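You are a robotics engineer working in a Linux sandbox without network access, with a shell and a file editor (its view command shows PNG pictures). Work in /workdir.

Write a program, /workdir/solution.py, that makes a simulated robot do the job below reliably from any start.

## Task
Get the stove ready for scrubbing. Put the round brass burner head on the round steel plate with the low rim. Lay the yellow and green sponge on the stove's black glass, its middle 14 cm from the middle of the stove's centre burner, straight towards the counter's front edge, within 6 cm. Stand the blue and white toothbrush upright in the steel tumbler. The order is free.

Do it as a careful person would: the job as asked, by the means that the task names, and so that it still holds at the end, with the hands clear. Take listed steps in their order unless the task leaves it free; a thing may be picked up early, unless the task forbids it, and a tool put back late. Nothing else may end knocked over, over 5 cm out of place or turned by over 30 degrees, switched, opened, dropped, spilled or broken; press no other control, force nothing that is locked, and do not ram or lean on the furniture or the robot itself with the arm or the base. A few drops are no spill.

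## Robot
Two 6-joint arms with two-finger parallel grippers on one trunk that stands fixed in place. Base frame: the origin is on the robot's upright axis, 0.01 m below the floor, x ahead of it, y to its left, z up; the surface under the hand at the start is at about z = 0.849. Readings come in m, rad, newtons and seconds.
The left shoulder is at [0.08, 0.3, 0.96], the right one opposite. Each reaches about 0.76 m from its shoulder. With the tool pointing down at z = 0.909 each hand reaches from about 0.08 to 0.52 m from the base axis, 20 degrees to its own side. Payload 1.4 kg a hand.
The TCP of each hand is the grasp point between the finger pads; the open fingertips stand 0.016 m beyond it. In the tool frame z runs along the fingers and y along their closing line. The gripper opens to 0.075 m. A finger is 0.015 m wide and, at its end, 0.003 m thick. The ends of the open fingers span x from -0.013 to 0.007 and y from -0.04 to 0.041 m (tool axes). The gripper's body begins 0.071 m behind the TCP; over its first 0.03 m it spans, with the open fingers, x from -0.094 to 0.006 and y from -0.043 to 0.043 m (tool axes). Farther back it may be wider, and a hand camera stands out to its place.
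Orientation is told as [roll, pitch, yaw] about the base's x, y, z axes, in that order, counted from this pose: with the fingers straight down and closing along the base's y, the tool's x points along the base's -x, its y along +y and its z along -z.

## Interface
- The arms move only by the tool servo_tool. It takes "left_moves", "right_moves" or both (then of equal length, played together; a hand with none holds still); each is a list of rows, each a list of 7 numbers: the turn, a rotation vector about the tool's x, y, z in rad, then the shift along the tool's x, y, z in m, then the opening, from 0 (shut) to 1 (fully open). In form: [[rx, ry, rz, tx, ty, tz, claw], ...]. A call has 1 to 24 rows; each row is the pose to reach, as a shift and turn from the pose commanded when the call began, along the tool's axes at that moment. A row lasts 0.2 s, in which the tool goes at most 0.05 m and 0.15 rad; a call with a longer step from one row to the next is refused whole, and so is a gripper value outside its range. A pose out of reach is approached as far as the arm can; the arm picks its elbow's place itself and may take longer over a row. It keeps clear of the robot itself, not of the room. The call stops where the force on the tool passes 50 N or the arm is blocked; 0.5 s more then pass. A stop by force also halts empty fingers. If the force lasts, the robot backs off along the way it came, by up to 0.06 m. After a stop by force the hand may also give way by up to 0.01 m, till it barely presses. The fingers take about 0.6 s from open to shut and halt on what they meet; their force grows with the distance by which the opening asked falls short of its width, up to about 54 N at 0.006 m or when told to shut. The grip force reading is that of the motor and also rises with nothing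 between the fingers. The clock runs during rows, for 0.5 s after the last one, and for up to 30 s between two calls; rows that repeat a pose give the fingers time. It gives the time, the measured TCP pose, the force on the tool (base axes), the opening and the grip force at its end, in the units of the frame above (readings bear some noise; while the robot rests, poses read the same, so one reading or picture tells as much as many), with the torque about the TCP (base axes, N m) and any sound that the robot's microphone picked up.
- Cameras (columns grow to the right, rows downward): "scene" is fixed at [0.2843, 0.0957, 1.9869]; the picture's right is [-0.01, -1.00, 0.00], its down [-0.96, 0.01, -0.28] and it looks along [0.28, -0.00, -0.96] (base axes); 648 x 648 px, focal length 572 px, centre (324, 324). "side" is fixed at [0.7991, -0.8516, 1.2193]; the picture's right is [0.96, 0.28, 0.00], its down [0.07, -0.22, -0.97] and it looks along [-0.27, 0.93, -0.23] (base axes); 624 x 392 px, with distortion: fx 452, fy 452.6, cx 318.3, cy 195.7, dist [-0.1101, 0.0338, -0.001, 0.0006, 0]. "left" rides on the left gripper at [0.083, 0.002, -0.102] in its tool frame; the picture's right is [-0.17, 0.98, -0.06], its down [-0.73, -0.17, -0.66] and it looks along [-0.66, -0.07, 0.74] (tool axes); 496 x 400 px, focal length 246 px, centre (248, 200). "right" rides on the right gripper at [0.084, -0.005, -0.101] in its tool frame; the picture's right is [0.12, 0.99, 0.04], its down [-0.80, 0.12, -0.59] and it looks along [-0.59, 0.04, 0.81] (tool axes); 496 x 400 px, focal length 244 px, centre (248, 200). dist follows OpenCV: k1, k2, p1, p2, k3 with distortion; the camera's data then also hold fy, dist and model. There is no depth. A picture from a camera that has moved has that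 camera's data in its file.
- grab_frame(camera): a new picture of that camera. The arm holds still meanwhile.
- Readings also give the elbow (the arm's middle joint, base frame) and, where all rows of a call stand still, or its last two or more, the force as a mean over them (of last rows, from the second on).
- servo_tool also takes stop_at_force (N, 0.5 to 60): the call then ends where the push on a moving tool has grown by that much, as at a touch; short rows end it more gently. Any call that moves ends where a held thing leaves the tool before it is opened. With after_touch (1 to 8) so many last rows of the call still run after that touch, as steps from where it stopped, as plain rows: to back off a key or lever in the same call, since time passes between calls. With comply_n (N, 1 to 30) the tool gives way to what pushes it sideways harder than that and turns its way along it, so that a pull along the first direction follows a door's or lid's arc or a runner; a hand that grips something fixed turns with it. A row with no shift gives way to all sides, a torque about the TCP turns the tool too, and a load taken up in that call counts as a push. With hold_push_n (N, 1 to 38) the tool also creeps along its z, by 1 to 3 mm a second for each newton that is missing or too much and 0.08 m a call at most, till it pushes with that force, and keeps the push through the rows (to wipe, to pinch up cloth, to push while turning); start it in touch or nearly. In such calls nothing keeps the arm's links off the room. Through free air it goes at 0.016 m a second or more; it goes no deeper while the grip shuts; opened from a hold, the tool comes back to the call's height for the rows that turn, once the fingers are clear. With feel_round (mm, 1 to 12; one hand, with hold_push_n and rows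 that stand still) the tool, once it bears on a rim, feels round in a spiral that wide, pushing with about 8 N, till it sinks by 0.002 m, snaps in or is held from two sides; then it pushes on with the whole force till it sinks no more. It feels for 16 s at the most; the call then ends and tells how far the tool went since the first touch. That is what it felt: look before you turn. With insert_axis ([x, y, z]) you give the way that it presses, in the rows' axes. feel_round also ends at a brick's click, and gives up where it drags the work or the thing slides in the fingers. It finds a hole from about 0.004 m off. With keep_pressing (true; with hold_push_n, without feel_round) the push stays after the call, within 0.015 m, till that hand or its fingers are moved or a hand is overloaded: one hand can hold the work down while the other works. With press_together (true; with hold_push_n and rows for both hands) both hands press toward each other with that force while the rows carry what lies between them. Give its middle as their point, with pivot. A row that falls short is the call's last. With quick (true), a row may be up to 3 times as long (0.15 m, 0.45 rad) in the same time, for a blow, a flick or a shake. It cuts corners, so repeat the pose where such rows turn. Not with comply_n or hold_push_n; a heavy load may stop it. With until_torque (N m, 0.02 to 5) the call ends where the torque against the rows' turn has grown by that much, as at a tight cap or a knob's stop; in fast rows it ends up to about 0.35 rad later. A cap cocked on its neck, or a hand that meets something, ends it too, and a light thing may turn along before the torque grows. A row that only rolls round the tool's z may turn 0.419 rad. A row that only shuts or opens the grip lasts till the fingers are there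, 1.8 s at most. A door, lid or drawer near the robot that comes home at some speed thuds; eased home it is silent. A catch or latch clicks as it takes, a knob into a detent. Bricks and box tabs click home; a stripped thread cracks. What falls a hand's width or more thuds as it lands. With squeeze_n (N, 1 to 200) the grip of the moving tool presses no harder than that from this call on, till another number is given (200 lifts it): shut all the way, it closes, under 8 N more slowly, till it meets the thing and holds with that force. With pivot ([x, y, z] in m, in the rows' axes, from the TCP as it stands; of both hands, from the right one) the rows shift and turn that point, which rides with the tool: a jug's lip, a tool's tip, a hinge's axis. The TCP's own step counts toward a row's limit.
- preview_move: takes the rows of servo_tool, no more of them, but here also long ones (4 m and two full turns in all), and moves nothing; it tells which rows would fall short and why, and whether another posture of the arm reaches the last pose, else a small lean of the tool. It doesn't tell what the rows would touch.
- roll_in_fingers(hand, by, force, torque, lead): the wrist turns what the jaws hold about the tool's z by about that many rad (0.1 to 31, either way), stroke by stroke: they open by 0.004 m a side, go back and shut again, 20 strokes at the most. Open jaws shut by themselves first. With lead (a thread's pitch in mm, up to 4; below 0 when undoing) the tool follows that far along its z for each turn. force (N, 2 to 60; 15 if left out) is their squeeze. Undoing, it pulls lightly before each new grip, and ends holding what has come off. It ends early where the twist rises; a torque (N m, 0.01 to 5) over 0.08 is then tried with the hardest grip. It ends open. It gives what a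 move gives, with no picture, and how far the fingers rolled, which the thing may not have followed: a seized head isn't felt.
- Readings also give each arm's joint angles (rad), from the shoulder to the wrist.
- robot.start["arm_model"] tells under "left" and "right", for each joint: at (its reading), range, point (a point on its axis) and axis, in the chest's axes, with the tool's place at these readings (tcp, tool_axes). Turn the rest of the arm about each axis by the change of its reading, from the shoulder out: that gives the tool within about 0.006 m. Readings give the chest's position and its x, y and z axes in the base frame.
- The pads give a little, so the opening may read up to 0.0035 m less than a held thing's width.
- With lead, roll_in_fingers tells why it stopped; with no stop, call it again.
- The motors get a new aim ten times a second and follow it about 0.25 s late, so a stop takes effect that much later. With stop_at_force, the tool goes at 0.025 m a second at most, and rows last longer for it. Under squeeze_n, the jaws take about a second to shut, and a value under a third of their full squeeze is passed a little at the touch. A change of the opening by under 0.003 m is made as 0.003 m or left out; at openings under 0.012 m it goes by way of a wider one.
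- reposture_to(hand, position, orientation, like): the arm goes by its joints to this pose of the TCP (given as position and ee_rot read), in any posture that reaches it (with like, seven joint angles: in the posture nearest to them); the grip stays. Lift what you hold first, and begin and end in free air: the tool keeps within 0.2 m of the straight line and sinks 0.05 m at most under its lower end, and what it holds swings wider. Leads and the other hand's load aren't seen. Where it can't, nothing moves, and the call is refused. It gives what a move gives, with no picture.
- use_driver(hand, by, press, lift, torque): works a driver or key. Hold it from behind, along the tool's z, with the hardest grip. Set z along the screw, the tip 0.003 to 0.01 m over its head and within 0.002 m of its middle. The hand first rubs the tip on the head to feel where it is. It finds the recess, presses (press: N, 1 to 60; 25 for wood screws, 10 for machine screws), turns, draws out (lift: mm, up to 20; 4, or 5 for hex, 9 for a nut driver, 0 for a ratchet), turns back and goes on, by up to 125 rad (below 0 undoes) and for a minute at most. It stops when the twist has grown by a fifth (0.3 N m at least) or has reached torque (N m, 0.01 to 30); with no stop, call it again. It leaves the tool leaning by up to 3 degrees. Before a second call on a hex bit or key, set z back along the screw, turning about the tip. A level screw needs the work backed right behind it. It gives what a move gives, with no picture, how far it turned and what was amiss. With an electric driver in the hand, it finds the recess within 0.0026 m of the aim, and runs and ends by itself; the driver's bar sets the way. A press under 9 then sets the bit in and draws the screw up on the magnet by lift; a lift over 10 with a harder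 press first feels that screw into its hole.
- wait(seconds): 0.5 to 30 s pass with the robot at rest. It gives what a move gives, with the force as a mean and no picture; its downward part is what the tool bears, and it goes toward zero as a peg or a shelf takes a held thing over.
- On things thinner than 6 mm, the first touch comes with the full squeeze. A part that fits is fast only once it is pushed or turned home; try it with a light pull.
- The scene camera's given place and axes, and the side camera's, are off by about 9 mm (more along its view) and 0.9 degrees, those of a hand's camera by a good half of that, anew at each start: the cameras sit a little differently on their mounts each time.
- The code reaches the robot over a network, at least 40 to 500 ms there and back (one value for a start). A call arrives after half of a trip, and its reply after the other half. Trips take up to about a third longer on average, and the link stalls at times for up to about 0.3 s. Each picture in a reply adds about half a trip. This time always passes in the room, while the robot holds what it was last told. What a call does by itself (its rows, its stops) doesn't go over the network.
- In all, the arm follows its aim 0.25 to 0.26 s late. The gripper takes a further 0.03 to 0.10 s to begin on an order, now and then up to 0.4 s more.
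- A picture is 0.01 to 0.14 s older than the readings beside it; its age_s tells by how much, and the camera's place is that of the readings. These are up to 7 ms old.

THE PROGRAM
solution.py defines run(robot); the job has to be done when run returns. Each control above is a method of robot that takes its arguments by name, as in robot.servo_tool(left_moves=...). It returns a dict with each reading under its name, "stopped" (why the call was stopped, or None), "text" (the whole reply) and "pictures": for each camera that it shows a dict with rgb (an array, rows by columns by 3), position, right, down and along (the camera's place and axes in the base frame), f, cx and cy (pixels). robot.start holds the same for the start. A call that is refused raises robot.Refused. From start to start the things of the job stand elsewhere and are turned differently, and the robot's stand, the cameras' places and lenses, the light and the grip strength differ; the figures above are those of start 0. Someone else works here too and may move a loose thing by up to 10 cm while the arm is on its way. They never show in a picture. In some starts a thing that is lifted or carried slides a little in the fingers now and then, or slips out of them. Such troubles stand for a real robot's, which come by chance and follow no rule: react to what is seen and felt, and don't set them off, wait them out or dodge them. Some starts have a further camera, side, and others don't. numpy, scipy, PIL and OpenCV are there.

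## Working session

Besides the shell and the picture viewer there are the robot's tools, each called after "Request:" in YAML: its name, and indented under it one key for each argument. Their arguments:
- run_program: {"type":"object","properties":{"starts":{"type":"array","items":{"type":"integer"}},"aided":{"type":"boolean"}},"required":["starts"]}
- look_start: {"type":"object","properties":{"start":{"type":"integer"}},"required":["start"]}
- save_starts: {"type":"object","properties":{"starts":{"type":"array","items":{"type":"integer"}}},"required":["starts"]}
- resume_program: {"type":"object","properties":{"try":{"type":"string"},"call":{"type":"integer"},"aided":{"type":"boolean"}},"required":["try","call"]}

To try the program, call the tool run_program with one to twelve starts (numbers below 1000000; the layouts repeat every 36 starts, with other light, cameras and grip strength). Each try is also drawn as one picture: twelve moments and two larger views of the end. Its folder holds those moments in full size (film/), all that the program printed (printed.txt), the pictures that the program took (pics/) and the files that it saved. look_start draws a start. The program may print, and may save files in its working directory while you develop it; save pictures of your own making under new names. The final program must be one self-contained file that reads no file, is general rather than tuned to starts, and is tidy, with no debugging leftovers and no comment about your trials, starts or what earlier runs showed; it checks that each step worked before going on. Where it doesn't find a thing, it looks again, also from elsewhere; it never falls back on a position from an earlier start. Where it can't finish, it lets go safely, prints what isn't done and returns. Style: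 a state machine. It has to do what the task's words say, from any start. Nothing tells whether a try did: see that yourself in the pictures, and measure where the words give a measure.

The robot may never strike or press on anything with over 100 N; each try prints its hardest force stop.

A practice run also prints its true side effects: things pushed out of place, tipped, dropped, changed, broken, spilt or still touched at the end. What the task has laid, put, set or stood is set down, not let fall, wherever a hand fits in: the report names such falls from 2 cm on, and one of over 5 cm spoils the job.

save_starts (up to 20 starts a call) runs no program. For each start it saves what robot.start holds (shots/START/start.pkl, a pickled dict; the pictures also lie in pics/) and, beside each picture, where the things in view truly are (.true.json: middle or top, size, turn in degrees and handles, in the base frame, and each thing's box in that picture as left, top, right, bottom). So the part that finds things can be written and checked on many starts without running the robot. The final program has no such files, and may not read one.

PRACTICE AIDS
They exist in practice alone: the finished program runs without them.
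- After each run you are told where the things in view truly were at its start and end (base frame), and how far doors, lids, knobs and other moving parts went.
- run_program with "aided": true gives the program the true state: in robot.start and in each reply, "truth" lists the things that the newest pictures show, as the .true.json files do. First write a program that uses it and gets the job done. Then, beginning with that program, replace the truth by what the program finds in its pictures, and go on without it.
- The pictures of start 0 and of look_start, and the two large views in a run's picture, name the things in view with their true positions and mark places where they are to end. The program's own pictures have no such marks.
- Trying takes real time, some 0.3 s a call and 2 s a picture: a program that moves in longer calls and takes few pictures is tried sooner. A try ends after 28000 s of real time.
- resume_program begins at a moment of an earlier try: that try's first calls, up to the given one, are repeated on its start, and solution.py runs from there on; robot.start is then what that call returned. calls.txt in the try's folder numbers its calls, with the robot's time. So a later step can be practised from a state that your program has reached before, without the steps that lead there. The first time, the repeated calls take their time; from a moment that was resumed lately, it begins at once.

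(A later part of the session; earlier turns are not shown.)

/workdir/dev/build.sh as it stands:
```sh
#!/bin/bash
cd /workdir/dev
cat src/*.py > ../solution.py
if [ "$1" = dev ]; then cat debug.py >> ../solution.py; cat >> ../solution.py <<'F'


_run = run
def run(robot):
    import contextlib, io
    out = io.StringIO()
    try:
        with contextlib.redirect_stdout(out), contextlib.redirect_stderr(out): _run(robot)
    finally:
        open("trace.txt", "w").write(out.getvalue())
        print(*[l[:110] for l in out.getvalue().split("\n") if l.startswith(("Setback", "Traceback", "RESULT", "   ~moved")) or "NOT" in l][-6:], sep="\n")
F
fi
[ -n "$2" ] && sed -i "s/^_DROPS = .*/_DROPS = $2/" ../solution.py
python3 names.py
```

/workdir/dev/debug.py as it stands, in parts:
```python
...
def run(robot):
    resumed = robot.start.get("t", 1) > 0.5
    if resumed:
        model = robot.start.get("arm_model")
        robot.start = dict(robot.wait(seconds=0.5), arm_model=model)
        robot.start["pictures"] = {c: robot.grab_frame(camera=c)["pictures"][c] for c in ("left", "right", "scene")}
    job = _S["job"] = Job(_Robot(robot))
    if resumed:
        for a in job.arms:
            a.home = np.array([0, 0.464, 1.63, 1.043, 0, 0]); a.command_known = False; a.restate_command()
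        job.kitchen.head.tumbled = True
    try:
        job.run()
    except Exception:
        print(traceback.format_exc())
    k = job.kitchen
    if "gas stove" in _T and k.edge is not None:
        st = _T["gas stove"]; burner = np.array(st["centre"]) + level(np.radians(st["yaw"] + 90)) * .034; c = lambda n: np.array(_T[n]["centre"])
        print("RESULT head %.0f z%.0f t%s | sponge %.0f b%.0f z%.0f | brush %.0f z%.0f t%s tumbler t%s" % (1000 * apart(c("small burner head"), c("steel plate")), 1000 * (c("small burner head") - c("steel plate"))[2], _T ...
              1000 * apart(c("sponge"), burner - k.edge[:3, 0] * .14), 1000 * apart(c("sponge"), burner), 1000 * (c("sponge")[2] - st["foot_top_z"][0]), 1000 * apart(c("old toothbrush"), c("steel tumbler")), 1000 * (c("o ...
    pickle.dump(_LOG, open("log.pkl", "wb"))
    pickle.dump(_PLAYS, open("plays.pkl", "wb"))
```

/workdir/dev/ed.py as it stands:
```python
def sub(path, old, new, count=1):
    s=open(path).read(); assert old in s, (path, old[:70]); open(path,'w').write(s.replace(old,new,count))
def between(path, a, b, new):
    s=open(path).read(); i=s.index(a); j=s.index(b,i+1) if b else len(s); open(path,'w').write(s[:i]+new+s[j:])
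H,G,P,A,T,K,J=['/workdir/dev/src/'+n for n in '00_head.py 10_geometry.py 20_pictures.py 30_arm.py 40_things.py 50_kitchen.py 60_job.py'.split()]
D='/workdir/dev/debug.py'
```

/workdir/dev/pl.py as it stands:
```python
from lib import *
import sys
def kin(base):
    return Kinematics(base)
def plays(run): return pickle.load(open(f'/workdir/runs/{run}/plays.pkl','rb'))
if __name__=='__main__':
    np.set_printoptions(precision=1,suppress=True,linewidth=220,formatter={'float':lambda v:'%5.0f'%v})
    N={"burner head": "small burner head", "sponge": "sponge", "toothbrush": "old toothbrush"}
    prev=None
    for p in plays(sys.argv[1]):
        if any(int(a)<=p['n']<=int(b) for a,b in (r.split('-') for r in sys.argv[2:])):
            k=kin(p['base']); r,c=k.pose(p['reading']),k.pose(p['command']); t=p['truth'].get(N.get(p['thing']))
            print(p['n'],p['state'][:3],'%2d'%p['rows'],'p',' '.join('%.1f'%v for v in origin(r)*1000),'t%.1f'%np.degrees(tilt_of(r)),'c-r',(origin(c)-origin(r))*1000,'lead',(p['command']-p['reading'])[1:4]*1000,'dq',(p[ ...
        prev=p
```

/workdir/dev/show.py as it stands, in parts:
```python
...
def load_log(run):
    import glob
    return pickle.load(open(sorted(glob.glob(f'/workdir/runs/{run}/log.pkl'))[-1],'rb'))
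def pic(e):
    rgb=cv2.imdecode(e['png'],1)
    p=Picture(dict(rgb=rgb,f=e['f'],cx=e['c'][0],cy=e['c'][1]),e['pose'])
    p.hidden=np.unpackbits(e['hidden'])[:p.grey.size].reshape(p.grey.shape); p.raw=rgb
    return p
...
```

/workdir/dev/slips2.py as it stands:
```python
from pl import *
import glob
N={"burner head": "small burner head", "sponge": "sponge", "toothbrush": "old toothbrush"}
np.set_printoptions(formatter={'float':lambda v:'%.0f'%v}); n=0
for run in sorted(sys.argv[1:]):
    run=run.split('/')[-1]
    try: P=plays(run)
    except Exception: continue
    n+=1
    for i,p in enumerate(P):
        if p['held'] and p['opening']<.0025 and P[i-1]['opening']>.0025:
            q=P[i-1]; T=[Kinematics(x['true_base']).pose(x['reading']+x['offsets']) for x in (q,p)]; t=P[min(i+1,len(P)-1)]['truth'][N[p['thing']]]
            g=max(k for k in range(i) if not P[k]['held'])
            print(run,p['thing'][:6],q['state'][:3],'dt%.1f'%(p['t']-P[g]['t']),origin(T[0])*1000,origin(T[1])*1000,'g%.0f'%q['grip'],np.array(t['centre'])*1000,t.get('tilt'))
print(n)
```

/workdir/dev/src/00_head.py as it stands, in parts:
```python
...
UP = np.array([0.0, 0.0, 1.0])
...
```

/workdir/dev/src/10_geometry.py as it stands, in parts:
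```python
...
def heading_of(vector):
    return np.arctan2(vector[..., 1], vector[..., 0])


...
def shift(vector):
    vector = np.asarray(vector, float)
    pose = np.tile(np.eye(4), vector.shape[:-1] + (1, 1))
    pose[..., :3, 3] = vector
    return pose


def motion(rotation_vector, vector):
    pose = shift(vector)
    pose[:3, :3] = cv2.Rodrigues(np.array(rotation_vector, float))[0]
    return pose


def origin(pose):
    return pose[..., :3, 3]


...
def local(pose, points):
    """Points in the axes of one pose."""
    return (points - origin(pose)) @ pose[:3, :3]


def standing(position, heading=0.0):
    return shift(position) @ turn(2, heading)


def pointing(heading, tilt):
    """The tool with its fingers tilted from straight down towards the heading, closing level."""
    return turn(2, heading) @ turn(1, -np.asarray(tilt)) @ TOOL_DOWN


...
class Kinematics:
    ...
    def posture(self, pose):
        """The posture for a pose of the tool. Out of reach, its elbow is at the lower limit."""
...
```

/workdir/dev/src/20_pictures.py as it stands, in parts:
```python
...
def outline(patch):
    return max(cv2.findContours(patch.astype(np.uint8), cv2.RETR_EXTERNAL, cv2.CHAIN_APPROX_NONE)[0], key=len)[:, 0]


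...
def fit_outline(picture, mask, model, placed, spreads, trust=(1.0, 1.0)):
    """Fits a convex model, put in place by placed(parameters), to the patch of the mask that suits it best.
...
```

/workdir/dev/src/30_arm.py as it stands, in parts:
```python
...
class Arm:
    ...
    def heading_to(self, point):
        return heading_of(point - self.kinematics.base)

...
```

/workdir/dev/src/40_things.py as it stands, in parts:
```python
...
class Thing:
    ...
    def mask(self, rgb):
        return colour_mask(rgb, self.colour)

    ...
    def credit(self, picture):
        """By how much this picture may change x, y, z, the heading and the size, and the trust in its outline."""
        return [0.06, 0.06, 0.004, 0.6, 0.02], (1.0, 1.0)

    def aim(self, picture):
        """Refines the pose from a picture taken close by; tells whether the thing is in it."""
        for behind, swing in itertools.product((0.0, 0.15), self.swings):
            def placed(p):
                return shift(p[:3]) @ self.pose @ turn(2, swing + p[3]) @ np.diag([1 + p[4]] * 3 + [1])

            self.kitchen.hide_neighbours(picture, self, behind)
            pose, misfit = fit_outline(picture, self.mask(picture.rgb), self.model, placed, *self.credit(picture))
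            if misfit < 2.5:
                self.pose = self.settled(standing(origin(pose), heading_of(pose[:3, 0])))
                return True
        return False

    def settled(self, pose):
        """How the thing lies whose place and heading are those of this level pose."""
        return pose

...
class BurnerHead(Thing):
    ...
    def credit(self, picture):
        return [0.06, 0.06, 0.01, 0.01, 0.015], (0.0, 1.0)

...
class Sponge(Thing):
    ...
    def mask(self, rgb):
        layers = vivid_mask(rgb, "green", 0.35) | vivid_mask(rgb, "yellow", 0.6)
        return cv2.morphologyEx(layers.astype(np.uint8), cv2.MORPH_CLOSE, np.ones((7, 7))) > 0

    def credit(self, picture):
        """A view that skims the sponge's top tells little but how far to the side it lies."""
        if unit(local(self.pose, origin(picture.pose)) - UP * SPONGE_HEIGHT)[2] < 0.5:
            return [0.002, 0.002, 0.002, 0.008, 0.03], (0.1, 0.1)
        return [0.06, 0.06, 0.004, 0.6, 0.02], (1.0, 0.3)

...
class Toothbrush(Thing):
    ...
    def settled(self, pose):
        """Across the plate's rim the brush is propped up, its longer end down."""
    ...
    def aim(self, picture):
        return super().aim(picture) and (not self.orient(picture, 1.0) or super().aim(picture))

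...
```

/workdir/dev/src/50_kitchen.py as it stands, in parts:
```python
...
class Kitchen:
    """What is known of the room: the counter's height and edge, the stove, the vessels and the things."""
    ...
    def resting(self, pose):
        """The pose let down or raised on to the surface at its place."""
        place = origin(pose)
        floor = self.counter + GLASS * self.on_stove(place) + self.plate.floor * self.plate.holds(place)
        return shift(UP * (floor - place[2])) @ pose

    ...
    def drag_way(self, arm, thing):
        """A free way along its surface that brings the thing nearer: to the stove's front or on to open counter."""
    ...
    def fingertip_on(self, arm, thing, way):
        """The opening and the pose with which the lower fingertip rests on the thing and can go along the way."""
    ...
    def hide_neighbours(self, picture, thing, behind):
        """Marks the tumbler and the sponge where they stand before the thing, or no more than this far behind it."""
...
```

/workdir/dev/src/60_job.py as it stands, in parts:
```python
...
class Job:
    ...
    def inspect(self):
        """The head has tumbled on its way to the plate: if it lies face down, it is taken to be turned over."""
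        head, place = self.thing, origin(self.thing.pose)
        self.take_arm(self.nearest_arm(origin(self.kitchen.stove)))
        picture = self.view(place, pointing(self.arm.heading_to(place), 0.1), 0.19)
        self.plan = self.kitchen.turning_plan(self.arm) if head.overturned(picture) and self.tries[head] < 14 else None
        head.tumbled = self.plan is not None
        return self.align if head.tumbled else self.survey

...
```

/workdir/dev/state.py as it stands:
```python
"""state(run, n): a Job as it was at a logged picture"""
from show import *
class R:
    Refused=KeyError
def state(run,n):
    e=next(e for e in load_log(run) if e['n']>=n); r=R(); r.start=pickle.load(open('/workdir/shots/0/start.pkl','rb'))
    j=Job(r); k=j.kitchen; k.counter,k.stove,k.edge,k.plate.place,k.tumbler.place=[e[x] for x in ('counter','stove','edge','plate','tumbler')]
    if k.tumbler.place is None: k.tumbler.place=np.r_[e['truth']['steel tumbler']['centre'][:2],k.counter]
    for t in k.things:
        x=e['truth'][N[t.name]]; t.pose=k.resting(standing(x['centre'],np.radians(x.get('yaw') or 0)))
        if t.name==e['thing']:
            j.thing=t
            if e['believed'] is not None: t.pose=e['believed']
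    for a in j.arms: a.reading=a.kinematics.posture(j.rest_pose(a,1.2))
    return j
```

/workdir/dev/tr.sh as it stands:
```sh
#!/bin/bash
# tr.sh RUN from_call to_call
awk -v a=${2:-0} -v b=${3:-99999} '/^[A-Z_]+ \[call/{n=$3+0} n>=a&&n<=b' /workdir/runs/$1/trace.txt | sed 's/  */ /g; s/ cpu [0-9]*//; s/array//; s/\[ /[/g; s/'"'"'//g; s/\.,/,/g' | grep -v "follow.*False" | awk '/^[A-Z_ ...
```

```bash
cd /workdir/dev && W=130 ./tr.sh 029_start41 58 130 | cut -c1-260
```

```text
SURVE 60: found plate [0.5 -3.8] tumbler [-2.2 -4.4] | burner err [0.1 -4.4 -5.2] tilt 180/0 | sponge err [2.8 -3.6 -3.7] | toothb err [-1.;
CHOOS 62:
INSPE 62: calib left [0. -0.5 0.2 1.5 3.5 -0.5] mount [1.5 -0.2 -2.1] counter 0.8448 [0.849, 0.963] ties 78 stove [1.6 -6.4] goal [742. 366; aim True misfit 0.39 scale 1.003 err [-4.2 -0.4 4. ] tilt 180/0; pitting 0.022; turning (cost 7.18, left, tilt -24 > 92
ALIGN 64: settle 0 miss [2.6 -0.2 -2.6]; aim True misfit 0.47 scale 1.000 err [-2.3 -0.8 3.7] tilt 180/0; settle 1 miss [1.9 -0.1 -2.2]; aim True misfit 0.51 scale 1.000 err [-2.3 -0.7 2.5] tilt 180/0;
GRASP 69: touch -2.6 miss [0.5 -0.9 -2.1] z: 883.8/1 877.4/3 874.0/2 870.3/2 867.2/2 867.0/3 866.7/4 866.4/7 866.9/4; shut 1 0.0680 40.4;
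TRANS 80: target [694.1 248.1 976.6] tilt 92 q [-12. 41. 98. -51. -23. 1.] room 0.021;
SET_D 83: settle 3 miss [-2.8 -1.5 0.2]; touch 7.3 miss [7.9 -0.3 -0.2] z: 990.2/-1 989.9/0 989.5/0 990.1/-2;
SURVE 92: found plate [0.5 -3.8] tumbler [-2.2 -4.4] | burner err [1.6 -6.1 -4.2] | sponge err [3.2 -3.8 -3.7] | toothb err [-1.3 -5. -3.7];
CHOOS 94: plan burner head (cost 0.92, left, tilt 48, x -0.008, q, ([-5, 49, 50, 33, -0, -0.]), skew 0 lean 0, stop, None);
APPRO 94: aim True misfit 1.10 scale 1.000 err [3.3 -5.8 -2.1];
ALIGN 98: settle 2 miss [-0.4 0.3 -0.1]; aim True misfit 0.73 scale 1.000 err [4. -3.4 -1.3]; settle 1 miss [-2.6 0.1 -1. ]; aim True misfit 0.66 scale 1.000 err [4.4 -3.2 -1.5];
GRASP 105: touch 3.0 miss [4.9 -0. -0.6] z: 978.1/-0 971.0/-2 970.8/2 969.7/-1 969.7/1 970.0/-0; shut 1 0.0676 41.0;
TRANS 113: target [428.3 125.4 866.8] tilt 41 q [-27. 11. 126. 2. 1. 1.] room 0.024;
SET_D 115: settle 1 miss [-3.2 0.6 -1.2]; touch 5.2 miss [6.8 -0.5 1.4] z: 892.5/1 887.4/0 883.6/0 878.8/1 877.4/1 876.9/1 877.2/-2;
SURVE 125: found plate [0.5 -3.8] tumbler [-2.2 -4.4] | burner err [0.1 -3.4 -5.2] | sponge err [2.8 -3.6 -3.7] | toothb err [-1.7 -5.1 -3.7;
CHOOS 127:
INSPE 127: calib left [0. -0.5 0.2 1.5 3.5 -0.5] mount [1.5 -0.2 -2.1] counter 0.8448 [0.849, 0.963] ties 78 stove [1.6 -6.4] goal [742. 366; aim True misfit 0.38 scale 1.002 err [-6.2 1. 1.1]; pitting 0.093;
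SURVE 129: found plate [0.5 -3.8] tumbler [-2.2 -4.4] | burner DONE err [0.1 -3.4 -5.2] | sponge err [3. -3.2 -3.7] | toothb err [-3.1 -4.1 ;
```

```bash
cd /workdir/dev && cat > e.py <<'E'
from ed import *
sub(J,"pointing(self.arm.heading_to(place), 0.1), 0.19)","pointing(self.arm.heading_to(place), 0.1), 0.17)")
sub(T,"< 0.055","< 0.045")
sub(D,"        job.kitchen.head.tumbled = True","    job.kitchen.head.tumbled = True")
E
python3 e.py; ./build.sh dev
```

```text
(no output)
```

Request:
run_program:
  starts: [106,107,109,110,111,112,115,122,127,131]
  aided: true

```text
start 106: the program ran to its end; ended at 579 s after 315 calls; force stops 0; side effects: none; picture: runs/030_start106/film.png
truly, at the start (base frame, m): small burner head middle [0.631, -0.226, 0.947], turned -93.0 degrees; steel plate middle [0.362, -0.442, 0.848], turned 154.0 degrees; sponge middle [0.44, -0.243, 0.851]; gas stove middle [0.786, -0.234, 0.892], turned -93.0 degrees; old toothbrush middle [0.349, -0.785, 0.843], turned 107.0 degrees; steel tumbler middle [0.459, -0.692, 0.881], turned 111.0 degrees; medium burner knob middle [0.565, -0.291, 0.895], turned to 0.0 degrees (shut 0.0, open 170.0); small burner knob middle [0.568, -0.225, 0.895], turned to 0.0 degrees (shut 0.0, open 170.0); top stove unit pan drawer middle [0.512, -0.355, 0.715], slid to 0.0 (shut 0.0, open 0.475); large burner knob middle [0.571, -0.159, 0.895], turned to 0.0 degrees (shut 0.0, open 170.0); basin of soapy water middle [0.687, 0.452, 0.877], turned -93.0 degrees; medium burner drip tray middle [0.693, -0.473, 0.933], turned -93.0 degrees; large burner drip tray middle [0.719, 0.011, 0.933], turned -93.0 degrees
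truly, at the end (base frame, m): small burner head middle [0.365, -0.45, 0.851], turned -178.0 degrees; steel plate middle [0.359, -0.443, 0.848], turned 154.0 degrees; sponge middle [0.669, -0.232, 0.951]; gas stove middle [0.786, -0.234, 0.892], turned -93.0 degrees; old toothbrush middle [0.476, -0.71, 0.934], turned -57.0 degrees; steel tumbler middle [0.461, -0.693, 0.881], turned 111.0 degrees
truly, parts that move: medium burner knob turns from 0 (shut) to 170 (open) degrees: 0 at the start, 0 to 0 on the way, 0 at the end; small burner knob turns from 0 (shut) to 170 (open) degrees: 0 at the start, 0 to 0 on the way, 0 at the end; top stove unit pan drawer slides from 0 (shut) to 475 (open) mm: 0 at the start, 0 to 0 on the way, 0 at the end; large burner knob turns from 0 (shut) to 170 (open) degrees: 0 at the start, 0 to 0 on the way, 0 at the end
Setback: the right arm stopped short (stopped in row 9 (right hand): the held thing left the tool; the command
Setback: the right arm stopped short (stopped in row 7 (right hand): the held thing left the tool; the command
Setback: the right arm stopped short (stopped in row 6 (right hand): the held thing left the tool; the command
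RESULT head 9 z3 t0 | sponge 12 b151 z116 | brush 23 z99 t84 tumbler t0 | tries 8 1 2

start 107: the program ran to its end; ended at 291 s after 174 calls; force stops 0; side effects: none; picture: runs/030_start107/film.png
truly, at the start (base frame, m): small burner head middle [0.698, 0.006, 0.952], turned -96.0 degrees; steel plate middle [0.455, -0.171, 0.853], turned -17.0 degrees; sponge middle [0.491, 0.078, 0.856]; gas stove middle [0.853, -0.009, 0.897], turned -96.0 degrees; old toothbrush middle [0.355, -0.497, 0.848], turned -33.0 degrees; steel tumbler middle [0.485, -0.384, 0.886], turned 124.0 degrees; large burner knob middle [0.642, 0.076, 0.9], turned to 0.0 degrees (shut 0.0, open 170.0); top stove unit pan drawer middle [0.56, -0.107, 0.72], slid to 0.0 (shut 0.0, open 0.475); small burner knob middle [0.635, 0.011, 0.9], turned to 0.0 degrees (shut 0.0, open 170.0); medium burner knob middle [0.628, -0.055, 0.9], turned to 0.0 degrees (shut 0.0, open 170.0); large burner drip tray middle [0.798, 0.239, 0.938], turned -96.0 degrees; right vessel cupboard door middle [0.392, 0.337, 0.455], turned to 0.0 degrees (shut 0.0, open 108.0)
truly, at the end (base frame, m): small burner head middle [0.459, -0.162, 0.856], turned -123.0 degrees; steel plate middle [0.455, -0.171, 0.853], turned -17.0 degrees; sponge middle [0.734, -0.003, 0.956]; gas stove middle [0.853, -0.009, 0.897], turned -96.0 degrees; old toothbrush middle [0.508, -0.387, 0.93], turned -14.0 degrees; steel tumbler middle [0.486, -0.385, 0.886], turned 124.0 degrees
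truly, parts that move: large burner knob turns from 0 (shut) to 170 (open) degrees: 0 at the start, 0 to 0 on the way, 0 at the end; top stove unit pan drawer slides from 0 (shut) to 475 (open) mm: 0 at the start, 0 to 0 on the way, 0 at the end; small burner knob turns from 0 (shut) to 170 (open) degrees: 0 at the start, 0 to 0 on the way, 0 at the end; medium burner knob turns from 0 (shut) to 170 (open) degrees: 0 at the start, 0 to 0 on the way, 0 at the end; right vessel cupboard door turns from 0 (shut) to 108 (open) degrees: 0 at the start, 0 to 0 on the way, 0 at the end; middle stove unit pan drawer slides from 0 (shut) to 475 (open) mm: 0 at the start, 0 to 0 on the way, 0 at the end
RESULT head 10 z3 t0 | sponge 13 b153 z116 | brush 22 z90 t62 tumbler t0 | tries 3 1 2

start 109: the program ran to its end; ended at 365 s after 181 calls; force stops 0; side effects: none; picture: runs/030_start109/film.png
truly, at the start (base frame, m): small burner head middle [0.786, 0.294, 0.961], turned -85.0 degrees; steel plate middle [0.588, 0.078, 0.862], turned 165.0 degrees; sponge middle [0.573, 0.321, 0.865]; gas stove middle [0.94, 0.309, 0.906], turned -85.0 degrees; old toothbrush middle [0.566, -0.264, 0.857], turned 118.0 degrees; steel tumbler middle [0.665, -0.211, 0.895], turned 19.0 degrees; large burner knob middle [0.717, 0.352, 0.909], turned to 0.0 degrees (shut 0.0, open 170.0); small burner knob middle [0.723, 0.286, 0.909], turned to 0.0 degrees (shut 0.0, open 170.0); medium burner knob middle [0.729, 0.22, 0.909], turned to 0.0 degrees (shut 0.0, open 170.0); top stove unit pan drawer middle [0.717, 0.138, 0.729], slid to 0.0 (shut 0.0, open 0.475)
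truly, at the end (base frame, m): small burner head middle [0.833, 0.211, 0.961], turned -103.0 degrees; steel plate middle [0.588, 0.078, 0.862], turned 165.0 degrees; sponge middle [0.814, 0.302, 0.965]; gas stove middle [0.94, 0.309, 0.906], turned -85.0 degrees; old toothbrush middle [0.687, -0.206, 0.948], turned 8.0 degrees; steel tumbler middle [0.665, -0.211, 0.895], turned 19.0 degrees
truly, parts that move: large burner knob turns from 0 (shut) to 170 (open) degrees: 0 at the start, 0 to 0 on the way, 0 at the end; small burner knob turns from 0 (shut) to 170 (open) degrees: 0 at the start, 0 to 0 on the way, 0 at the end; medium burner knob turns from 0 (shut) to 170 (open) degrees: 0 at the start, 0 to 0 on the way, 0 at the end; top stove unit pan drawer slides from 0 (shut) to 475 (open) mm: 0 at the start, 0 to 0 on the way, 0 at the end
Setback: no grip brings the burner head to its place
Setback: no grip brings the burner head to its place
Setback: no grip brings the burner head to its place
Setback: no grip brings the burner head to its place
The burner head is NOT on the plate.
RESULT head 279 z99 t0 | sponge 21 b160 z116 | brush 23 z99 t85 tumbler t0 | tries 14 1 2

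start 110: the program ran to its end; ended at 483 s after 313 calls; force stops 0; side effects: none; picture: runs/030_start110/film.png
truly, at the start (base frame, m): small burner head middle [0.025, 0.867, 0.946], turned -1.0 degrees; steel plate middle [0.227, 0.604, 0.847], turned 5.0 degrees; sponge middle [-0.001, 0.607, 0.85]; gas stove middle [0.026, 1.022, 0.891], turned -1.0 degrees; old toothbrush middle [0.565, 0.682, 0.842], turned 117.0 degrees; steel tumbler middle [0.466, 0.609, 0.88], turned 3.0 degrees
truly, at the end (base frame, m): small burner head middle [0.232, 0.603, 0.85], turned -38.0 degrees; steel plate middle [0.227, 0.604, 0.847], turned 5.0 degrees; sponge middle [0.039, 0.9, 0.95]; gas stove middle [0.026, 1.022, 0.891], turned -1.0 degrees; old toothbrush middle [0.45, 0.601, 0.921], turned -133.0 degrees; steel tumbler middle [0.471, 0.619, 0.88], turned 1.0 degrees
truly, parts that move: small burner knob turns from 0 (shut) to 170 (open) degrees: 0 at the start, 0 to 0 on the way, 0 at the end; medium burner knob turns from 0 (shut) to 170 (open) degrees: 0 at the start, 0 to 0 on the way, 0 at the end; large burner knob turns from 0 (shut) to 170 (open) degrees: 0 at the start, 0 to 0 on the way, 0 at the end; top stove unit pan drawer slides from 0 (shut) to 475 (open) mm: 0 at the start, 0 to 0 on the way, 0 at the end; middle stove unit pan drawer slides from 0 (shut) to 475 (open) mm: 0 at the start, 0 to 0 on the way, 0 at the end
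Setback: the left arm stopped short (stopped in row 7 (left hand): the held thing left the tool; the commanded
Setback: the left arm stopped short (stopped in row 9 (left hand): the held thing left the tool; the commanded
RESULT head 5 z3 t0 | sponge 17 b156 z116 | brush 28 z87 t113 tumbler t0 | tries 3 1 11

start 111: the program ran to its end; ended at 248 s after 150 calls; force stops 0; side effects: none; picture: runs/030_start111/film.png
truly, at the start (base frame, m): small burner head middle [0.667, 0.308, 0.945], turned -91.0 degrees; steel plate middle [0.43, 0.107, 0.846], turned 167.0 degrees; sponge middle [0.542, 0.34, 0.85]; gas stove middle [0.823, 0.307, 0.89], turned -91.0 degrees; old toothbrush middle [0.402, -0.1, 0.842], turned -169.0 degrees; steel tumbler middle [0.456, -0.201, 0.88], turned 150.0 degrees; small burner knob middle [0.604, 0.307, 0.893], turned to 0.0 degrees (shut 0.0, open 170.0); medium burner knob middle [0.603, 0.241, 0.893], turned to 0.0 degrees (shut 0.0, open 170.0); large burner knob middle [0.605, 0.373, 0.893], turned to 0.0 degrees (shut 0.0, open 170.0); top stove unit pan drawer middle [0.553, 0.175, 0.714], slid to 0.0 (shut 0.0, open 0.475); pan support middle [0.608, -0.518, 0.859], turned -56.0 degrees; pan support middle [0.788, -0.412, 0.859], turned -84.0 degrees; medium burner drip tray middle [0.738, 0.064, 0.932], turned -91.0 degrees; pan support middle [0.819, -0.224, 0.859], turned -83.0 degrees; large burner drip tray middle [0.746, 0.549, 0.932], turned -91.0 degrees
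truly, at the end (base frame, m): small burner head middle [0.438, 0.102, 0.849], turned -119.0 degrees; steel plate middle [0.43, 0.107, 0.846], turned 167.0 degrees; sponge middle [0.705, 0.311, 0.95]; gas stove middle [0.823, 0.307, 0.89], turned -91.0 degrees; old toothbrush middle [0.468, -0.219, 0.923], turned -55.0 degrees; steel tumbler middle [0.455, -0.2, 0.88], turned 150.0 degrees
truly, parts that move: small burner knob turns from 0 (shut) to 170 (open) degrees: 0 at the start, 0 to 0 on the way, 0 at the end; medium burner knob turns from 0 (shut) to 170 (open) degrees: 0 at the start, 0 to 0 on the way, 0 at the end; large burner knob turns from 0 (shut) to 170 (open) degrees: 0 at the start, 0 to 0 on the way, 0 at the end; top stove unit pan drawer slides from 0 (shut) to 475 (open) mm: 0 at the start, 0 to 0 on the way, 0 at the end; middle stove unit pan drawer slides from 0 (shut) to 475 (open) mm: 0 at the start, 0 to 0 on the way, 0 at the end
RESULT head 9 z3 t0 | sponge 13 b152 z117 | brush 23 z90 t61 tumbler t0 | tries 3 1 1

start 112: the program ran to its end; ended at 295 s after 163 calls; force stops 0; side effects: none; picture: runs/030_start112/film.png
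truly, at the start (base frame, m): small burner head middle [0.751, 0.251, 0.945], turned -87.0 degrees; steel plate middle [0.525, 0.069, 0.846], turned -177.0 degrees; sponge middle [0.575, 0.28, 0.849]; gas stove middle [0.906, 0.26, 0.89], turned -87.0 degrees; old toothbrush middle [0.484, -0.343, 0.841], turned -55.0 degrees; steel tumbler middle [0.619, -0.318, 0.879], turned -33.0 degrees; large burner knob middle [0.685, 0.312, 0.893], turned to 0.0 degrees (shut 0.0, open 170.0); small burner knob middle [0.688, 0.246, 0.893], turned to 0.0 degrees (shut 0.0, open 170.0); medium burner knob middle [0.691, 0.18, 0.893], turned to 0.0 degrees (shut 0.0, open 170.0); top stove unit pan drawer middle [0.646, 0.111, 0.713], slid to 0.0 (shut 0.0, open 0.475)
truly, at the end (base frame, m): small burner head middle [0.485, 0.06, 0.849], turned -70.0 degrees; steel plate middle [0.525, 0.069, 0.846], turned -177.0 degrees; sponge middle [0.796, 0.256, 0.949]; gas stove middle [0.906, 0.26, 0.89], turned -87.0 degrees; old toothbrush middle [0.646, -0.318, 0.932], turned 3.0 degrees; steel tumbler middle [0.624, -0.318, 0.879], turned -33.0 degrees
truly, parts that move: large burner knob turns from 0 (shut) to 170 (open) degrees: 0 at the start, 0 to 0 on the way, 0 at the end; small burner knob turns from 0 (shut) to 170 (open) degrees: 0 at the start, 0 to 0 on the way, 0 at the end; medium burner knob turns from 0 (shut) to 170 (open) degrees: 0 at the start, 0 to 0 on the way, 0 at the end; top stove unit pan drawer slides from 0 (shut) to 475 (open) mm: 0 at the start, 0 to 0 on the way, 0 at the end; middle stove unit pan drawer slides from 0 (shut) to 475 (open) mm: 0 at the start, 0 to 0 on the way, 0 at the end
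RESULT head 41 z3 t0 | sponge 5 b144 z116 | brush 22 z99 t84 tumbler t0 | tries 3 1 2

start 115: the program ran to its end; ended at 240 s after 143 calls; force stops 0; side effects: none; picture: runs/030_start115/film.png
truly, at the start (base frame, m): small burner head middle [0.592, 0.57, 0.943], turned -83.0 degrees; steel plate middle [0.432, 0.303, 0.844], turned 115.0 degrees; sponge middle [0.454, 0.546, 0.847]; gas stove middle [0.746, 0.59, 0.888], turned -83.0 degrees; old toothbrush middle [0.327, 0.046, 0.84], turned 80.0 degrees; steel tumbler middle [0.46, 0.06, 0.877], turned -10.0 degrees; pan support middle [0.685, -0.228, 0.857], turned -54.0 degrees; lighter button middle [0.657, -0.453, 0.842], slid to -0.0 (shut 0.0, open 0.016); large burner knob middle [0.521, 0.626, 0.891], turned to 0.0 degrees (shut 0.0, open 170.0); gas lighter middle [0.668, -0.547, 0.842], turned -83.0 degrees; small burner knob middle [0.529, 0.56, 0.891], turned to 0.0 degrees (shut 0.0, open 170.0); medium burner knob middle [0.537, 0.495, 0.891], turned to 0.0 degrees (shut 0.0, open 170.0); top stove unit pan drawer middle [0.497, 0.422, 0.712], slid to 0.0 (shut 0.0, open 0.475)
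truly, at the end (base frame, m): small burner head middle [0.435, 0.3, 0.847], turned -110.0 degrees; steel plate middle [0.432, 0.303, 0.844], turned 115.0 degrees; sponge middle [0.636, 0.574, 0.947]; gas stove middle [0.746, 0.59, 0.888], turned -83.0 degrees; old toothbrush middle [0.477, 0.046, 0.921], turned -46.0 degrees; steel tumbler middle [0.46, 0.06, 0.877], turned -10.0 degrees
truly, parts that move: lighter button slides from 0 (shut) to 16 (open) mm: -0 at the start, -0 to -0 on the way, -0 at the end; large burner knob turns from 0 (shut) to 170 (open) degrees: 0 at the start, 0 to 0 on the way, 0 at the end; small burner knob turns from 0 (shut) to 170 (open) degrees: 0 at the start, 0 to 0 on the way, 0 at the end; medium burner knob turns from 0 (shut) to 170 (open) degrees: 0 at the start, 0 to 0 on the way, 0 at the end; top stove unit pan drawer slides from 0 (shut) to 475 (open) mm: 0 at the start, 0 to 0 on the way, 0 at the end
RESULT head 4 z3 t0 | sponge 6 b145 z116 | brush 22 z90 t62 tumbler t0 | tries 3 1 1

start 122: the program ran to its end; ended at 294 s after 177 calls; force stops 0; side effects: none; picture: runs/030_start122/film.png
truly, at the start (base frame, m): small burner head middle [0.681, 0.358, 0.95], turned -83.0 degrees; steel plate middle [0.381, 0.202, 0.851], turned -74.0 degrees; sponge middle [0.493, 0.418, 0.855]; gas stove middle [0.848, 0.361, 0.895], turned -85.0 degrees; old toothbrush middle [0.305, -0.143, 0.847], turned 90.0 degrees; steel tumbler middle [0.447, 0.002, 0.884], turned -93.0 degrees; top stove unit pan drawer middle [0.519, 0.248, 0.719], slid to 0.0 (shut 0.0, open 0.475); small burner knob middle [0.63, 0.34, 0.898], turned to 0.0 degrees (shut 0.0, open 170.0); medium burner knob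 middle [0.636, 0.275, 0.898], turned to 0.0 degrees (shut 0.0, open 170.0); large burner knob middle [0.625, 0.406, 0.898], turned to 0.0 degrees (shut 0.0, open 170.0); pan support middle [0.589, -0.497, 0.864], turned -65.0 degrees; pan support middle [0.747, -0.376, 0.864], turned -76.0 degrees; pan support middle [0.786, -0.15, 0.864], turned -83.0 degrees; medium burner drip tray middle [0.783, 0.123, 0.956], turned -87.0 degrees; middle stove unit pan drawer middle [0.513, 0.248, 0.483], slid to 0.0 (shut 0.0, open 0.475)
truly, at the end (base frame, m): small burner head middle [0.366, 0.2, 0.854], turned -103.0 degrees; steel plate middle [0.381, 0.202, 0.851], turned -74.0 degrees; sponge middle [0.748, 0.36, 0.955]; gas stove middle [0.848, 0.361, 0.895], turned -85.0 degrees; old toothbrush middle [0.409, -0.057, 0.937], turned 17.0 degrees; steel tumbler middle [0.389, -0.067, 0.884], turned -90.0 degrees
truly, parts that move: top stove unit pan drawer slides from 0 (shut) to 475 (open) mm: 0 at the start, 0 to 0 on the way, 0 at the end; small burner knob turns from 0 (shut) to 170 (open) degrees: 0 at the start, 0 to 0 on the way, 0 at the end; medium burner knob turns from 0 (shut) to 170 (open) degrees: 0 at the start, 0 to 0 on the way, 0 at the end; large burner knob turns from 0 (shut) to 170 (open) degrees: 0 at the start, 0 to 0 on the way, 0 at the end; middle stove unit pan drawer slides from 0 (shut) to 475 (open) mm: 0 at the start, 0 to 0 on the way, 0 at the end; hood light switch turns from -8 (shut) to 8 (open) degrees: -8 at the start, -8 to -8 on the way, -8 at the end
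   ~moved steel tumbler [0.447, 0.002, 0.884] [0.389, -0.067, 0.884] call 126
RESULT head 15 z3 t0 | sponge 7 b134 z117 | brush 22 z99 t83 tumbler t0 | tries 3 1 3

start 127: the program ran to its end; ended at 291 s after 166 calls; force stops 0; side effects: none; picture: runs/030_start127/film.png
truly, at the start (base frame, m): small burner head middle [0.773, 0.317, 0.945], turned -90.0 degrees; steel plate middle [0.472, 0.071, 0.846], turned 4.0 degrees; sponge middle [0.467, 0.315, 0.85]; gas stove middle [0.928, 0.319, 0.89], turned -90.0 degrees; old toothbrush middle [0.35, -0.237, 0.842], turned 85.0 degrees; steel tumbler middle [0.464, -0.223, 0.879], turned -44.0 degrees; top stove unit pan drawer middle [0.588, 0.161, 0.714], slid to 0.0 (shut 0.0, open 0.475); small burner knob middle [0.71, 0.315, 0.893], turned to 0.0 degrees (shut 0.0, open 170.0); medium burner knob middle [0.71, 0.249, 0.893], turned to 0.0 degrees (shut 0.0, open 170.0); large burner knob middle [0.71, 0.381, 0.893], turned to 0.0 degrees (shut 0.0, open 170.0)
truly, at the end (base frame, m): small burner head middle [0.467, 0.079, 0.849], turned -121.0 degrees; steel plate middle [0.472, 0.071, 0.846], turned 4.0 degrees; sponge middle [0.811, 0.332, 0.95]; gas stove middle [0.928, 0.319, 0.89], turned -90.0 degrees; old toothbrush middle [0.485, -0.22, 0.923], turned 19.0 degrees; steel tumbler middle [0.463, -0.223, 0.879], turned -44.0 degrees
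truly, parts that move: top stove unit pan drawer slides from 0 (shut) to 475 (open) mm: 0 at the start, 0 to 0 on the way, 0 at the end; small burner knob turns from 0 (shut) to 170 (open) degrees: 0 at the start, 0 to 0 on the way, 0 at the end; medium burner knob turns from 0 (shut) to 170 (open) degrees: 0 at the start, 0 to 0 on the way, 0 at the end; large burner knob turns from 0 (shut) to 170 (open) degrees: 0 at the start, 0 to 0 on the way, 0 at the end; middle stove unit pan drawer slides from 0 (shut) to 475 (open) mm: 0 at the start, 0 to 0 on the way, 0 at the end; lighter button slides from 0 (shut) to 16 (open) mm: -0 at the start, -0 to -0 on the way, -0 at the end
RESULT head 9 z3 t0 | sponge 12 b152 z117 | brush 22 z90 t62 tumbler t0 | tries 3 1 2

start 131: the program ran to its end; ended at 473 s after 298 calls; force stops 0; side effects: none; picture: runs/030_start131/film.png
truly, at the start (base frame, m): small burner head middle [0.731, 0.207, 0.952], turned -83.0 degrees; steel plate middle [0.44, -0.001, 0.853], turned -99.0 degrees; sponge middle [0.492, 0.237, 0.857]; gas stove middle [0.885, 0.227, 0.897], turned -83.0 degrees; old toothbrush middle [0.366, -0.234, 0.849], turned 90.0 degrees; steel tumbler middle [0.492, -0.247, 0.887], turned 60.0 degrees; large burner knob middle [0.661, 0.263, 0.9], turned to 0.0 degrees (shut 0.0, open 170.0); small burner knob middle [0.669, 0.197, 0.9], turned to 0.0 degrees (shut 0.0, open 170.0); medium burner knob middle [0.677, 0.132, 0.9], turned to 0.0 degrees (shut 0.0, open 170.0); top stove unit pan drawer middle [0.564, 0.065, 0.721], slid to 0.0 (shut 0.0, open 0.475); large burner drip tray middle [0.776, 0.456, 0.939], turned -83.0 degrees
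truly, at the end (base frame, m): small burner head middle [0.452, -0.021, 0.856], turned 153.0 degrees; steel plate middle [0.436, -0.003, 0.853], turned -100.0 degrees; sponge middle [0.77, 0.229, 0.957]; gas stove middle [0.885, 0.227, 0.897], turned -83.0 degrees; old toothbrush middle [0.516, -0.244, 0.93], turned 0.0 degrees; steel tumbler middle [0.494, -0.246, 0.887], turned 60.0 degrees
truly, parts that move: large burner knob turns from 0 (shut) to 170 (open) degrees: 0 at the start, 0 to 0 on the way, 0 at the end; small burner knob turns from 0 (shut) to 170 (open) degrees: 0 at the start, 0 to 0 on the way, 0 at the end; medium burner knob turns from 0 (shut) to 170 (open) degrees: 0 at the start, 0 to 0 on the way, 0 at the end; top stove unit pan drawer slides from 0 (shut) to 475 (open) mm: 0 at the start, 0 to 0 on the way, 0 at the end; middle stove unit pan drawer slides from 0 (shut) to 475 (open) mm: 0 at the start, 0 to 0 on the way, 0 at the end
Setback: the left arm stopped short (stopped in row 6 (left hand): the held thing left the tool; the commanded
Setback: the left arm stopped short (stopped in row 12 (left hand): the held thing left the tool; the commande
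Traceback (most recent call last):
RESULT head 24 z3 t0 | sponge 10 b149 z117 | brush 22 z90 t62 tumbler t0 | tries 16 1 2
```

```bash
cd /workdir/dev && grep -h pitting ../runs/030_*/trace.txt | tr -d '\n' | sed 's/   pitting//g'; echo; grep -A8 Traceback ../runs/030_start131/trace.txt | cut -c1-150 | tail -5; W=120 ./tr.sh 030_start109 26 75 | cut -c1-280; python3 slips2.py ../runs/030*
```

```text
 0.025 0.024 0.142 0.081 0.119 0.133 0.100 0.293 0.444 0.201 0.474
  File "solution.py", line 2029, in <lambda>
    _wrap(Toothbrush, "shifted", lambda r, t, p, tool, grip: print("   shifted", r, "misfit %.2f" % _S["misfit"], "assumed", _err(t, tool @ inverse(gr
                                                                                                                                                      
ValueError: matmul: Input operand 1 does not have enough dimensions (has 0, gufunc core with signature (n?,k),(k,m?)->(n?,m?) requires 1)
   follow 0.125 False ['0.75', '0.22']

SURVE 26: found plate [3.2 1.1] tumbler [6.7 5.9] | burner err [-1.9 0.7 -6.3] | sponge err [-0.1 -0.6 -5.8] | toothb err [8.1 3.;
CHOOS 29: plan burner head (cost 2.51, left, tilt 69, x -0.007, q, ([-0, 56, 54, 1, -0, -0.]), skew 0 lean 0, stop, None);
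APPRO 29: aim True misfit 0.35 scale 0.999 err [8.5 -1. -11.1]; anchor [-8.3 1.4 3.8];
ALIGN 34: ~moved small burner head [0.786, 0.294, 0.961] [0.833, 0.211, 0.961] call 36; settle 0 miss [-1.4 0.6 -1.2]; aim True misfit 0.50 scale 0.999 err [6.4 -0.1 -0.4];
CHOOS 37: plan burner head None;
DRAG 37:Setback: the burner head is out of reach;
RECOV 37:
SURVE 38: found plate [3.2 1.1] tumbler [6.7 5.9] | burner err [-2.4 3.2 -6.3] | sponge err [-0.2 -0.7 -5.8] | toothb err [8.1 3.;
CHOOS 40: plan burner head None;
DRAG 40: settle 0 miss [-2.2 2.7 0.2]; aim True misfit 0.75 scale 1.000 err [7.8 0.4 -7. ];Setback: the burner head is out of reach;
RECOV 43:
SURVE 44: found plate [3.2 1.1] tumbler [6.7 5.9] | burner err [-2.4 3.2 -6.3] | sponge err [-0.5 -1.1 -5.8] | toothb err [8.1 3.;
CHOOS 46: plan sponge (cost 3.00, left, tilt 45, x 0.028, q, ([10, 25, 110, 6, 24, 26.]), skew 0 lean 0, stop, None);
APPRO 46: aim True misfit 0.31 scale 1.017 err [-2.9 -1.6 -2.1];
ALIGN 50: settle 0 miss [-1.2 -0.3 -1.6]; aim True misfit 0.24 scale 1.028 err [-1.4 3.2 -2.2]; settle 1 miss [0.6 0.6 -0.5]; aim True misfit 0.26 scale 1.025 err [-1.8 3.5 -1.6];
GRASP 55: touch -0.5 miss [-0.4 -1.3 -0.3] z: 913.3/2 907.7/2 905.4/1 901.3/2 898.3/2 894.0/2 889.9/2 885.7/2; shut 1 0.0502 4.4;
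TRANS 65: target [773.9 310.7 972.2] tilt 72 q [4. 54. 56. -1. 14. 5.] room 0.023;
SET_D 67: settle 0 miss [0.2 -1.5 -0.2]; touch -0.2 miss [-0.6 -0.5 -2.9] z: 1021.1/-1 1013.6/-2 1008.8/1 1005.9/0 1006.0/2 1001.5/1 998.0/2 997.0/3 996.2/2 995;
030_start106 burner gra dt8.8 [631 -229 981] [515 -339 991] g40 [512 -393 847] 180
030_start106 burner gra dt8.2 [364 -445 883] [413 -438 906] g40 [403 -444 851] 180
030_start106 burner gra dt4.8 [627 -379 952] [631 -379 992] g41 [629 -379 947] 0
030_start110 toothb gra dt6.0 [585 640 880] [566 654 973] g6 [614 673 842] 11
030_start110 toothb gra dt7.1 [-9 645 882] [87 714 981] g4 [18 687 842] 0
030_start131 burner gra dt7.4 [730 207 976] [677 158 1011] g42 [695 191 952] 0
030_start131 burner gra dt9.0 [691 190 984] [530 24 949] g43 [564 82 861] 21
10
```

```bash
cd /workdir/dev && W=110 ./tr.sh 030_start131 75 200 | grep -v "^RECOV\|^SURVE" | cut -c1-230 | sed 's/settle [0-9]* miss [^;]*;//g; s/misfit//g; s/scale [0-9.]*//g'; cat > c3.py <<'E'
from state import *
j=state('030_start109',43); k=j.kitchen; a=j.arms[0]; h=k.head
print(local(k.stove,origin(h.pose)), a.kinematics.base, origin(h.pose))
for d in (-.02,-.01,0,.01,.02,.03):
    h.pose=k.resting(standing([.833+d,.211,0]))
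    try:
        w=k.drag_way(a,h); o,p=k.fingertip_on(a,h,w); print(d,w,o,origin(p),np.degrees(a.kinematics.posture(p)),np.degrees(np.arccos(-p[2,2])))
    except Impasse as e: print(d,e)
E
python3 c3.py
```

```text
TRANS 83: target [434.7 1.4 861.9] tilt 39 q [-39. 26. 106. 8. -0. -0.] room 0.022; !call 84 servo_tool stopped in row 12 (left hand): the held thing left the tool; the commanded pose is now th;Setback: the left arm stopped short 
CHOOS 90: plan burner head (cost 4.55, left, tilt 27, x -0.003, q, ([-27, 56, 52, 52, -18, -40.]), skew 40 lean 0, stop;
APPRO 90: aim True  2.33  err [7.5 -4.1 -6.8] tilt 21/0;
CHOOS 95: plan burner head (cost 2.82, left, tilt 30, x -0.004, q, ([-28, 55, 53, 49, -20, -40.]), skew 40 lean 0, stop;
APPRO 95: aim True  2.46  err [0.6 -4.1 -2.2] tilt 21/0;
ALIGN 99:  aim True  2.26  err [-5.3 -4.3 -0.9] tilt 21/0;
CHOOS 103: plan burner head (cost 4.76, left, tilt 45, x -0.008, q, ([-21, 36, 94, 8, 14, 15.]), skew -17 lean 0, stop, ;
APPRO 103: aim True  2.15  err [4. -7.2 -8.2] tilt 21/0;
CHOOS 107: plan burner head (cost 4.14, left, tilt 30, x -0.004, q, ([-28, 55, 54, 49, -20, -40.]), skew 40 lean 0, stop;
APPRO 107: aim True  1.65  err [-7.8 -6. -0.2] tilt 21/0;
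CHOOS 111: plan burner head (cost 3.74, left, tilt 24, x -0.003, q, ([-24, 53, 55, 50, 7, 17.]), skew -17 lean 0, stop, ;
APPRO 111: aim False  2.89  err [-7.8 -6. -0.2] tilt 21/0; aim True  2.20  err [1.6 -9.2 -5.8] tilt 21/0;
CHOOS 117: plan burner head (cost 4.91, left, tilt 27, x -0.003, q, ([-28, 57, 48, 54, -18, -40.]), skew 40 lean 0, stop;
APPRO 117: aim True  2.24  err [0.5 -3.9 -2.8] tilt 21/0;
ALIGN 121:  aim True  2.16  err [-2.7 -4.6 -1.9] tilt 21/0;  aim True  2.17  err [-7.2 -3.9 -0.1] tilt 21/0;
CHOOS 127: plan burner head (cost 4.24, left, tilt 45, x -0.008, q, ([-21, 35, 94, 7, 14, 15.]), skew -17 lean 0, stop, ;
APPRO 127: aim True  2.14  err [3.1 -6.6 -5.8] tilt 21/0;
CHOOS 131: plan burner head (cost 4.16, left, tilt 27, x -0.003, q, ([-27, 57, 48, 55, -18, -40.]), skew 40 lean 0, stop;
APPRO 131: aim True  2.37  err [8.5 -3.2 -6.9] tilt 21/0;
CHOOS 135: plan burner head (cost 2.56, left, tilt 30, x -0.004, q, ([-27, 55, 52, 50, -20, -39.]), skew 40 lean 0, stop;
APPRO 135: aim False  2.55  err [8.5 -3.2 -6.9] tilt 21/0; aim True  2.37  err [11.4 -12.5 -15.8] tilt 21/0;
ALIGN 141:  aim True  2.16  err [-1.2 -3. -0.1] tilt 21/0;  aim True  2.41  err [-6.9 -5.1 0.2] tilt 21/0;
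CHOOS 147: plan burner head (cost 4.17, left, tilt 45, x -0.008, q, ([-21, 36, 94, 8, 14, 15.]), skew -17 lean 0, stop, ;
APPRO 147: aim True  2.21  err [1.1 -6.1 -6.4] tilt 21/0;
CHOOS 151: plan burner head (cost 4.53, left, tilt 27, x -0.003, q, ([-27, 57, 48, 54, -18, -40.]), skew 40 lean 0, stop;
APPRO 151: aim True  2.44  err [5.4 -4. -5.6] tilt 21/0;
CHOOS 155: plan burner head (cost 3.09, left, tilt 30, x -0.004, q, ([-28, 55, 53, 49, -20, -40.]), skew 40 lean 0, stop;
APPRO 155: aim True  2.33  err [8. -3.1 -5.4] tilt 21/0;
ALIGN 159:  aim True  2.29  err [-5.9 -2.9 -0.5] tilt 21/0;  aim True  2.18  err [-3.2 -4.7 -1.4] tilt 21/0; 
GRASP 167: touch -6.3 miss [-2.6 0.8 -5.4] z: 884.9/2 876.0/1 874.2/2 868.1/2 864.4/2 861.9/2 860.8/5 860.6/7 860.4/8 86; shut 1 0.0673 41.2;
TRANS 179: target [433.7 -5. 857.4] tilt 31 q [-40. 32. 94. 22. -0. -0.] room 0.030;
SET_D 181:  touch 6.1 miss [8. 0.1 2.6] z: 884.6/1 876.4/2 872.3/0 868.8/1 867.2/1 866.6/1 867.0/-1;
CHOOS 193:
INSPE 193: calib left [-0. -0.1 0.7 0.8 1.6 0.6] mount [8.1 2.9 -7.9] counter 0.8375 [0.84, 0.954] ties 97 stove [-1.7 -; aim True  0.78  err [-3.9 0.4 3.2]; pitting 0.474;
CHOOS 199: plan sponge (cost 1.87, left, tilt 45, x -0.018, q, ([-21, 21, 114, 16, -36, -47.]), skew -7 lean 0, stop, No;
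APPRO 199: aim True  0.18  err [-3.9 -1.7 1.6];
[-0.145 -0.09   0.1  ] [0.06 0.3  0.96] [0.831 0.214 0.943]
-0.02 [-0.035  0.035  0.   ] 0.03 [0.803 0.208 0.988] [ -9.307  66.287  40.148   0.657 -24.479 -97.216] 74.48451336700701
-0.01 [-0.046  0.046  0.   ] 0.03 [0.805 0.209 0.988] [ -9.211  67.262  38.237   1.593 -24.471 -97.213] 74.48451336700701
0 [-0.057  0.057  0.   ] 0.0 [0.811 0.208 0.974] [ -9.248  71.077  33.968   2.063 -24.589 -97.253] 74.48451336700701
0.01 the burner head is out of reach
0.02 the burner head is out of reach
0.03 the burner head is out of reach
```

```bash
cd /workdir/dev && cat > c4.py <<'E'
from state import *
np.set_printoptions(formatter={'float':lambda v:'%.0f'%v},linewidth=200)
for run in ('030_start131','018_start21','018_start23','020_start8','020_start4','030_start106'):
    out=[]
    for e in load_log(run):
        x=e['truth']['small burner head']
        if e['cam']=='scene' or e['thing']!='burner head' or e['state'] not in ('approach','align') or not (x['tilt'] or '106' in run): continue
        if len(out)>6: break
        r=[]
        for tb in (False,True):
            k=Kitchen([]); t=k.head; t.pose=e['believed']; t.tumbled=tb
            ok=t.aim(pic(e)); r.append(str((origin(t.pose)+UP*.012-x['centre'])*1000) if ok else 'no')
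        out.append('>'.join(r))
    print(run,*out)
E
cat > e.py <<'E'
from ed import *
between(T,'''    def aim(self, picture):
        """Refines the pose''','    def settled(self, pose):','''    def aim(self, picture):
        """Refines the pose from a picture taken close by; tells whether the thing is in it."""
        for behind, swing in itertools.product((0.0, 0.15), self.swings):
            def placed(p):
                turned = shift(UP * self.grip_height) @ motion([p[5], p[6], swing + p[3]], np.zeros(3))
                return shift(p[:3]) @ self.pose @ turned @ shift(-UP * self.grip_height) @ np.diag([1 + p[4]] * 3 + [1])

            self.kitchen.hide_neighbours(picture, self, behind)
            pose, misfit = fit_outline(picture, self.mask(picture.rgb), self.model, placed, *self.credit(picture))
            if misfit < 2.5:
                place = origin(pose) + (pose[:3, 2] - self.pose[:3, 2]) * self.grip_height
                self.pose = self.settled(standing(place, heading_of(pose[:3, 0])))
                return True
        return False

''')
sub(T,'''"""By how much this picture may change x, y, z, the heading and the size, and the trust in its outline."""
        return [0.06, 0.06, 0.004, 0.6, 0.02]''','''"""By how much this picture may change x, y, z, heading, size, roll and pitch; the trust in its outline."""
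        return [0.06, 0.06, 0.004, 0.6, 0.02, 0.001, 0.001]''')
sub(T,'''        return [0.06, 0.06, 0.01, 0.01, 0.015], (0.0, 1.0)''','''        if self.tumbled:
            return [0.06, 0.06, 0.01, 0.01, 0.015, 0.15, 0.15], (0.3, 1.0)
        return [0.06, 0.06, 0.01, 0.01, 0.015, 0.001, 0.001], (0.0, 1.0)''')
sub(T,"0.008, 0.03], (0.1, 0.1)","0.008, 0.03, 0.001, 0.001], (0.1, 0.1)")
sub(T,"0.6, 0.02], (1.0, 0.3)","0.6, 0.02, 0.001, 0.001], (1.0, 0.3)")
E
cp src/40_things.py 40.bak; python3 e.py; python3 c4.py
```

```text
030_start131 [8 -4 -7]>[-0 -2 -1] [1 -4 -2]>[0 -2 -1] [-5 -4 -1]>[0 -1 -1] [4 -7 -8]>[-0 -1 -2] [-8 -6 -0]>[-3 -3 -1] no>[1 -1 -1] [2 -9 -6]>[-1 -3 -1]
018_start21 [-9 2 -1]>[0 1 -2] [16 -4 0]>[73 -14 -13] no>[-2 0 -0] no>[1 1 0] [45 -2 -42]>[0 1 -1] [15 3 -19]>[26 1 -21] [-7 5 1]>[1 4 1]
018_start23 [-9 3 1]>[-3 -2 2] [-6 4 1]>[-2 0 2] [-7 5 2]>[-2 1 2]
020_start8 [-2 8 2]>[0 -0 -1] [1 6 -1]>[0 1 0] [1 4 -2]>[0 -3 -2] [1 5 -2]>[0 -2 -2]
020_start4
030_start106 [-1 -1 -1]>[-1 -0 -1] [1 -3 -1]>[2 -3 -1] [0 -3 -1]>[1 -2 -1] [-0 1 3]>[0 1 3] [0 0 3]>[1 1 3] [-0 2 2]>[-1 1 2] [-0 1 1]>[0 1 1]
```

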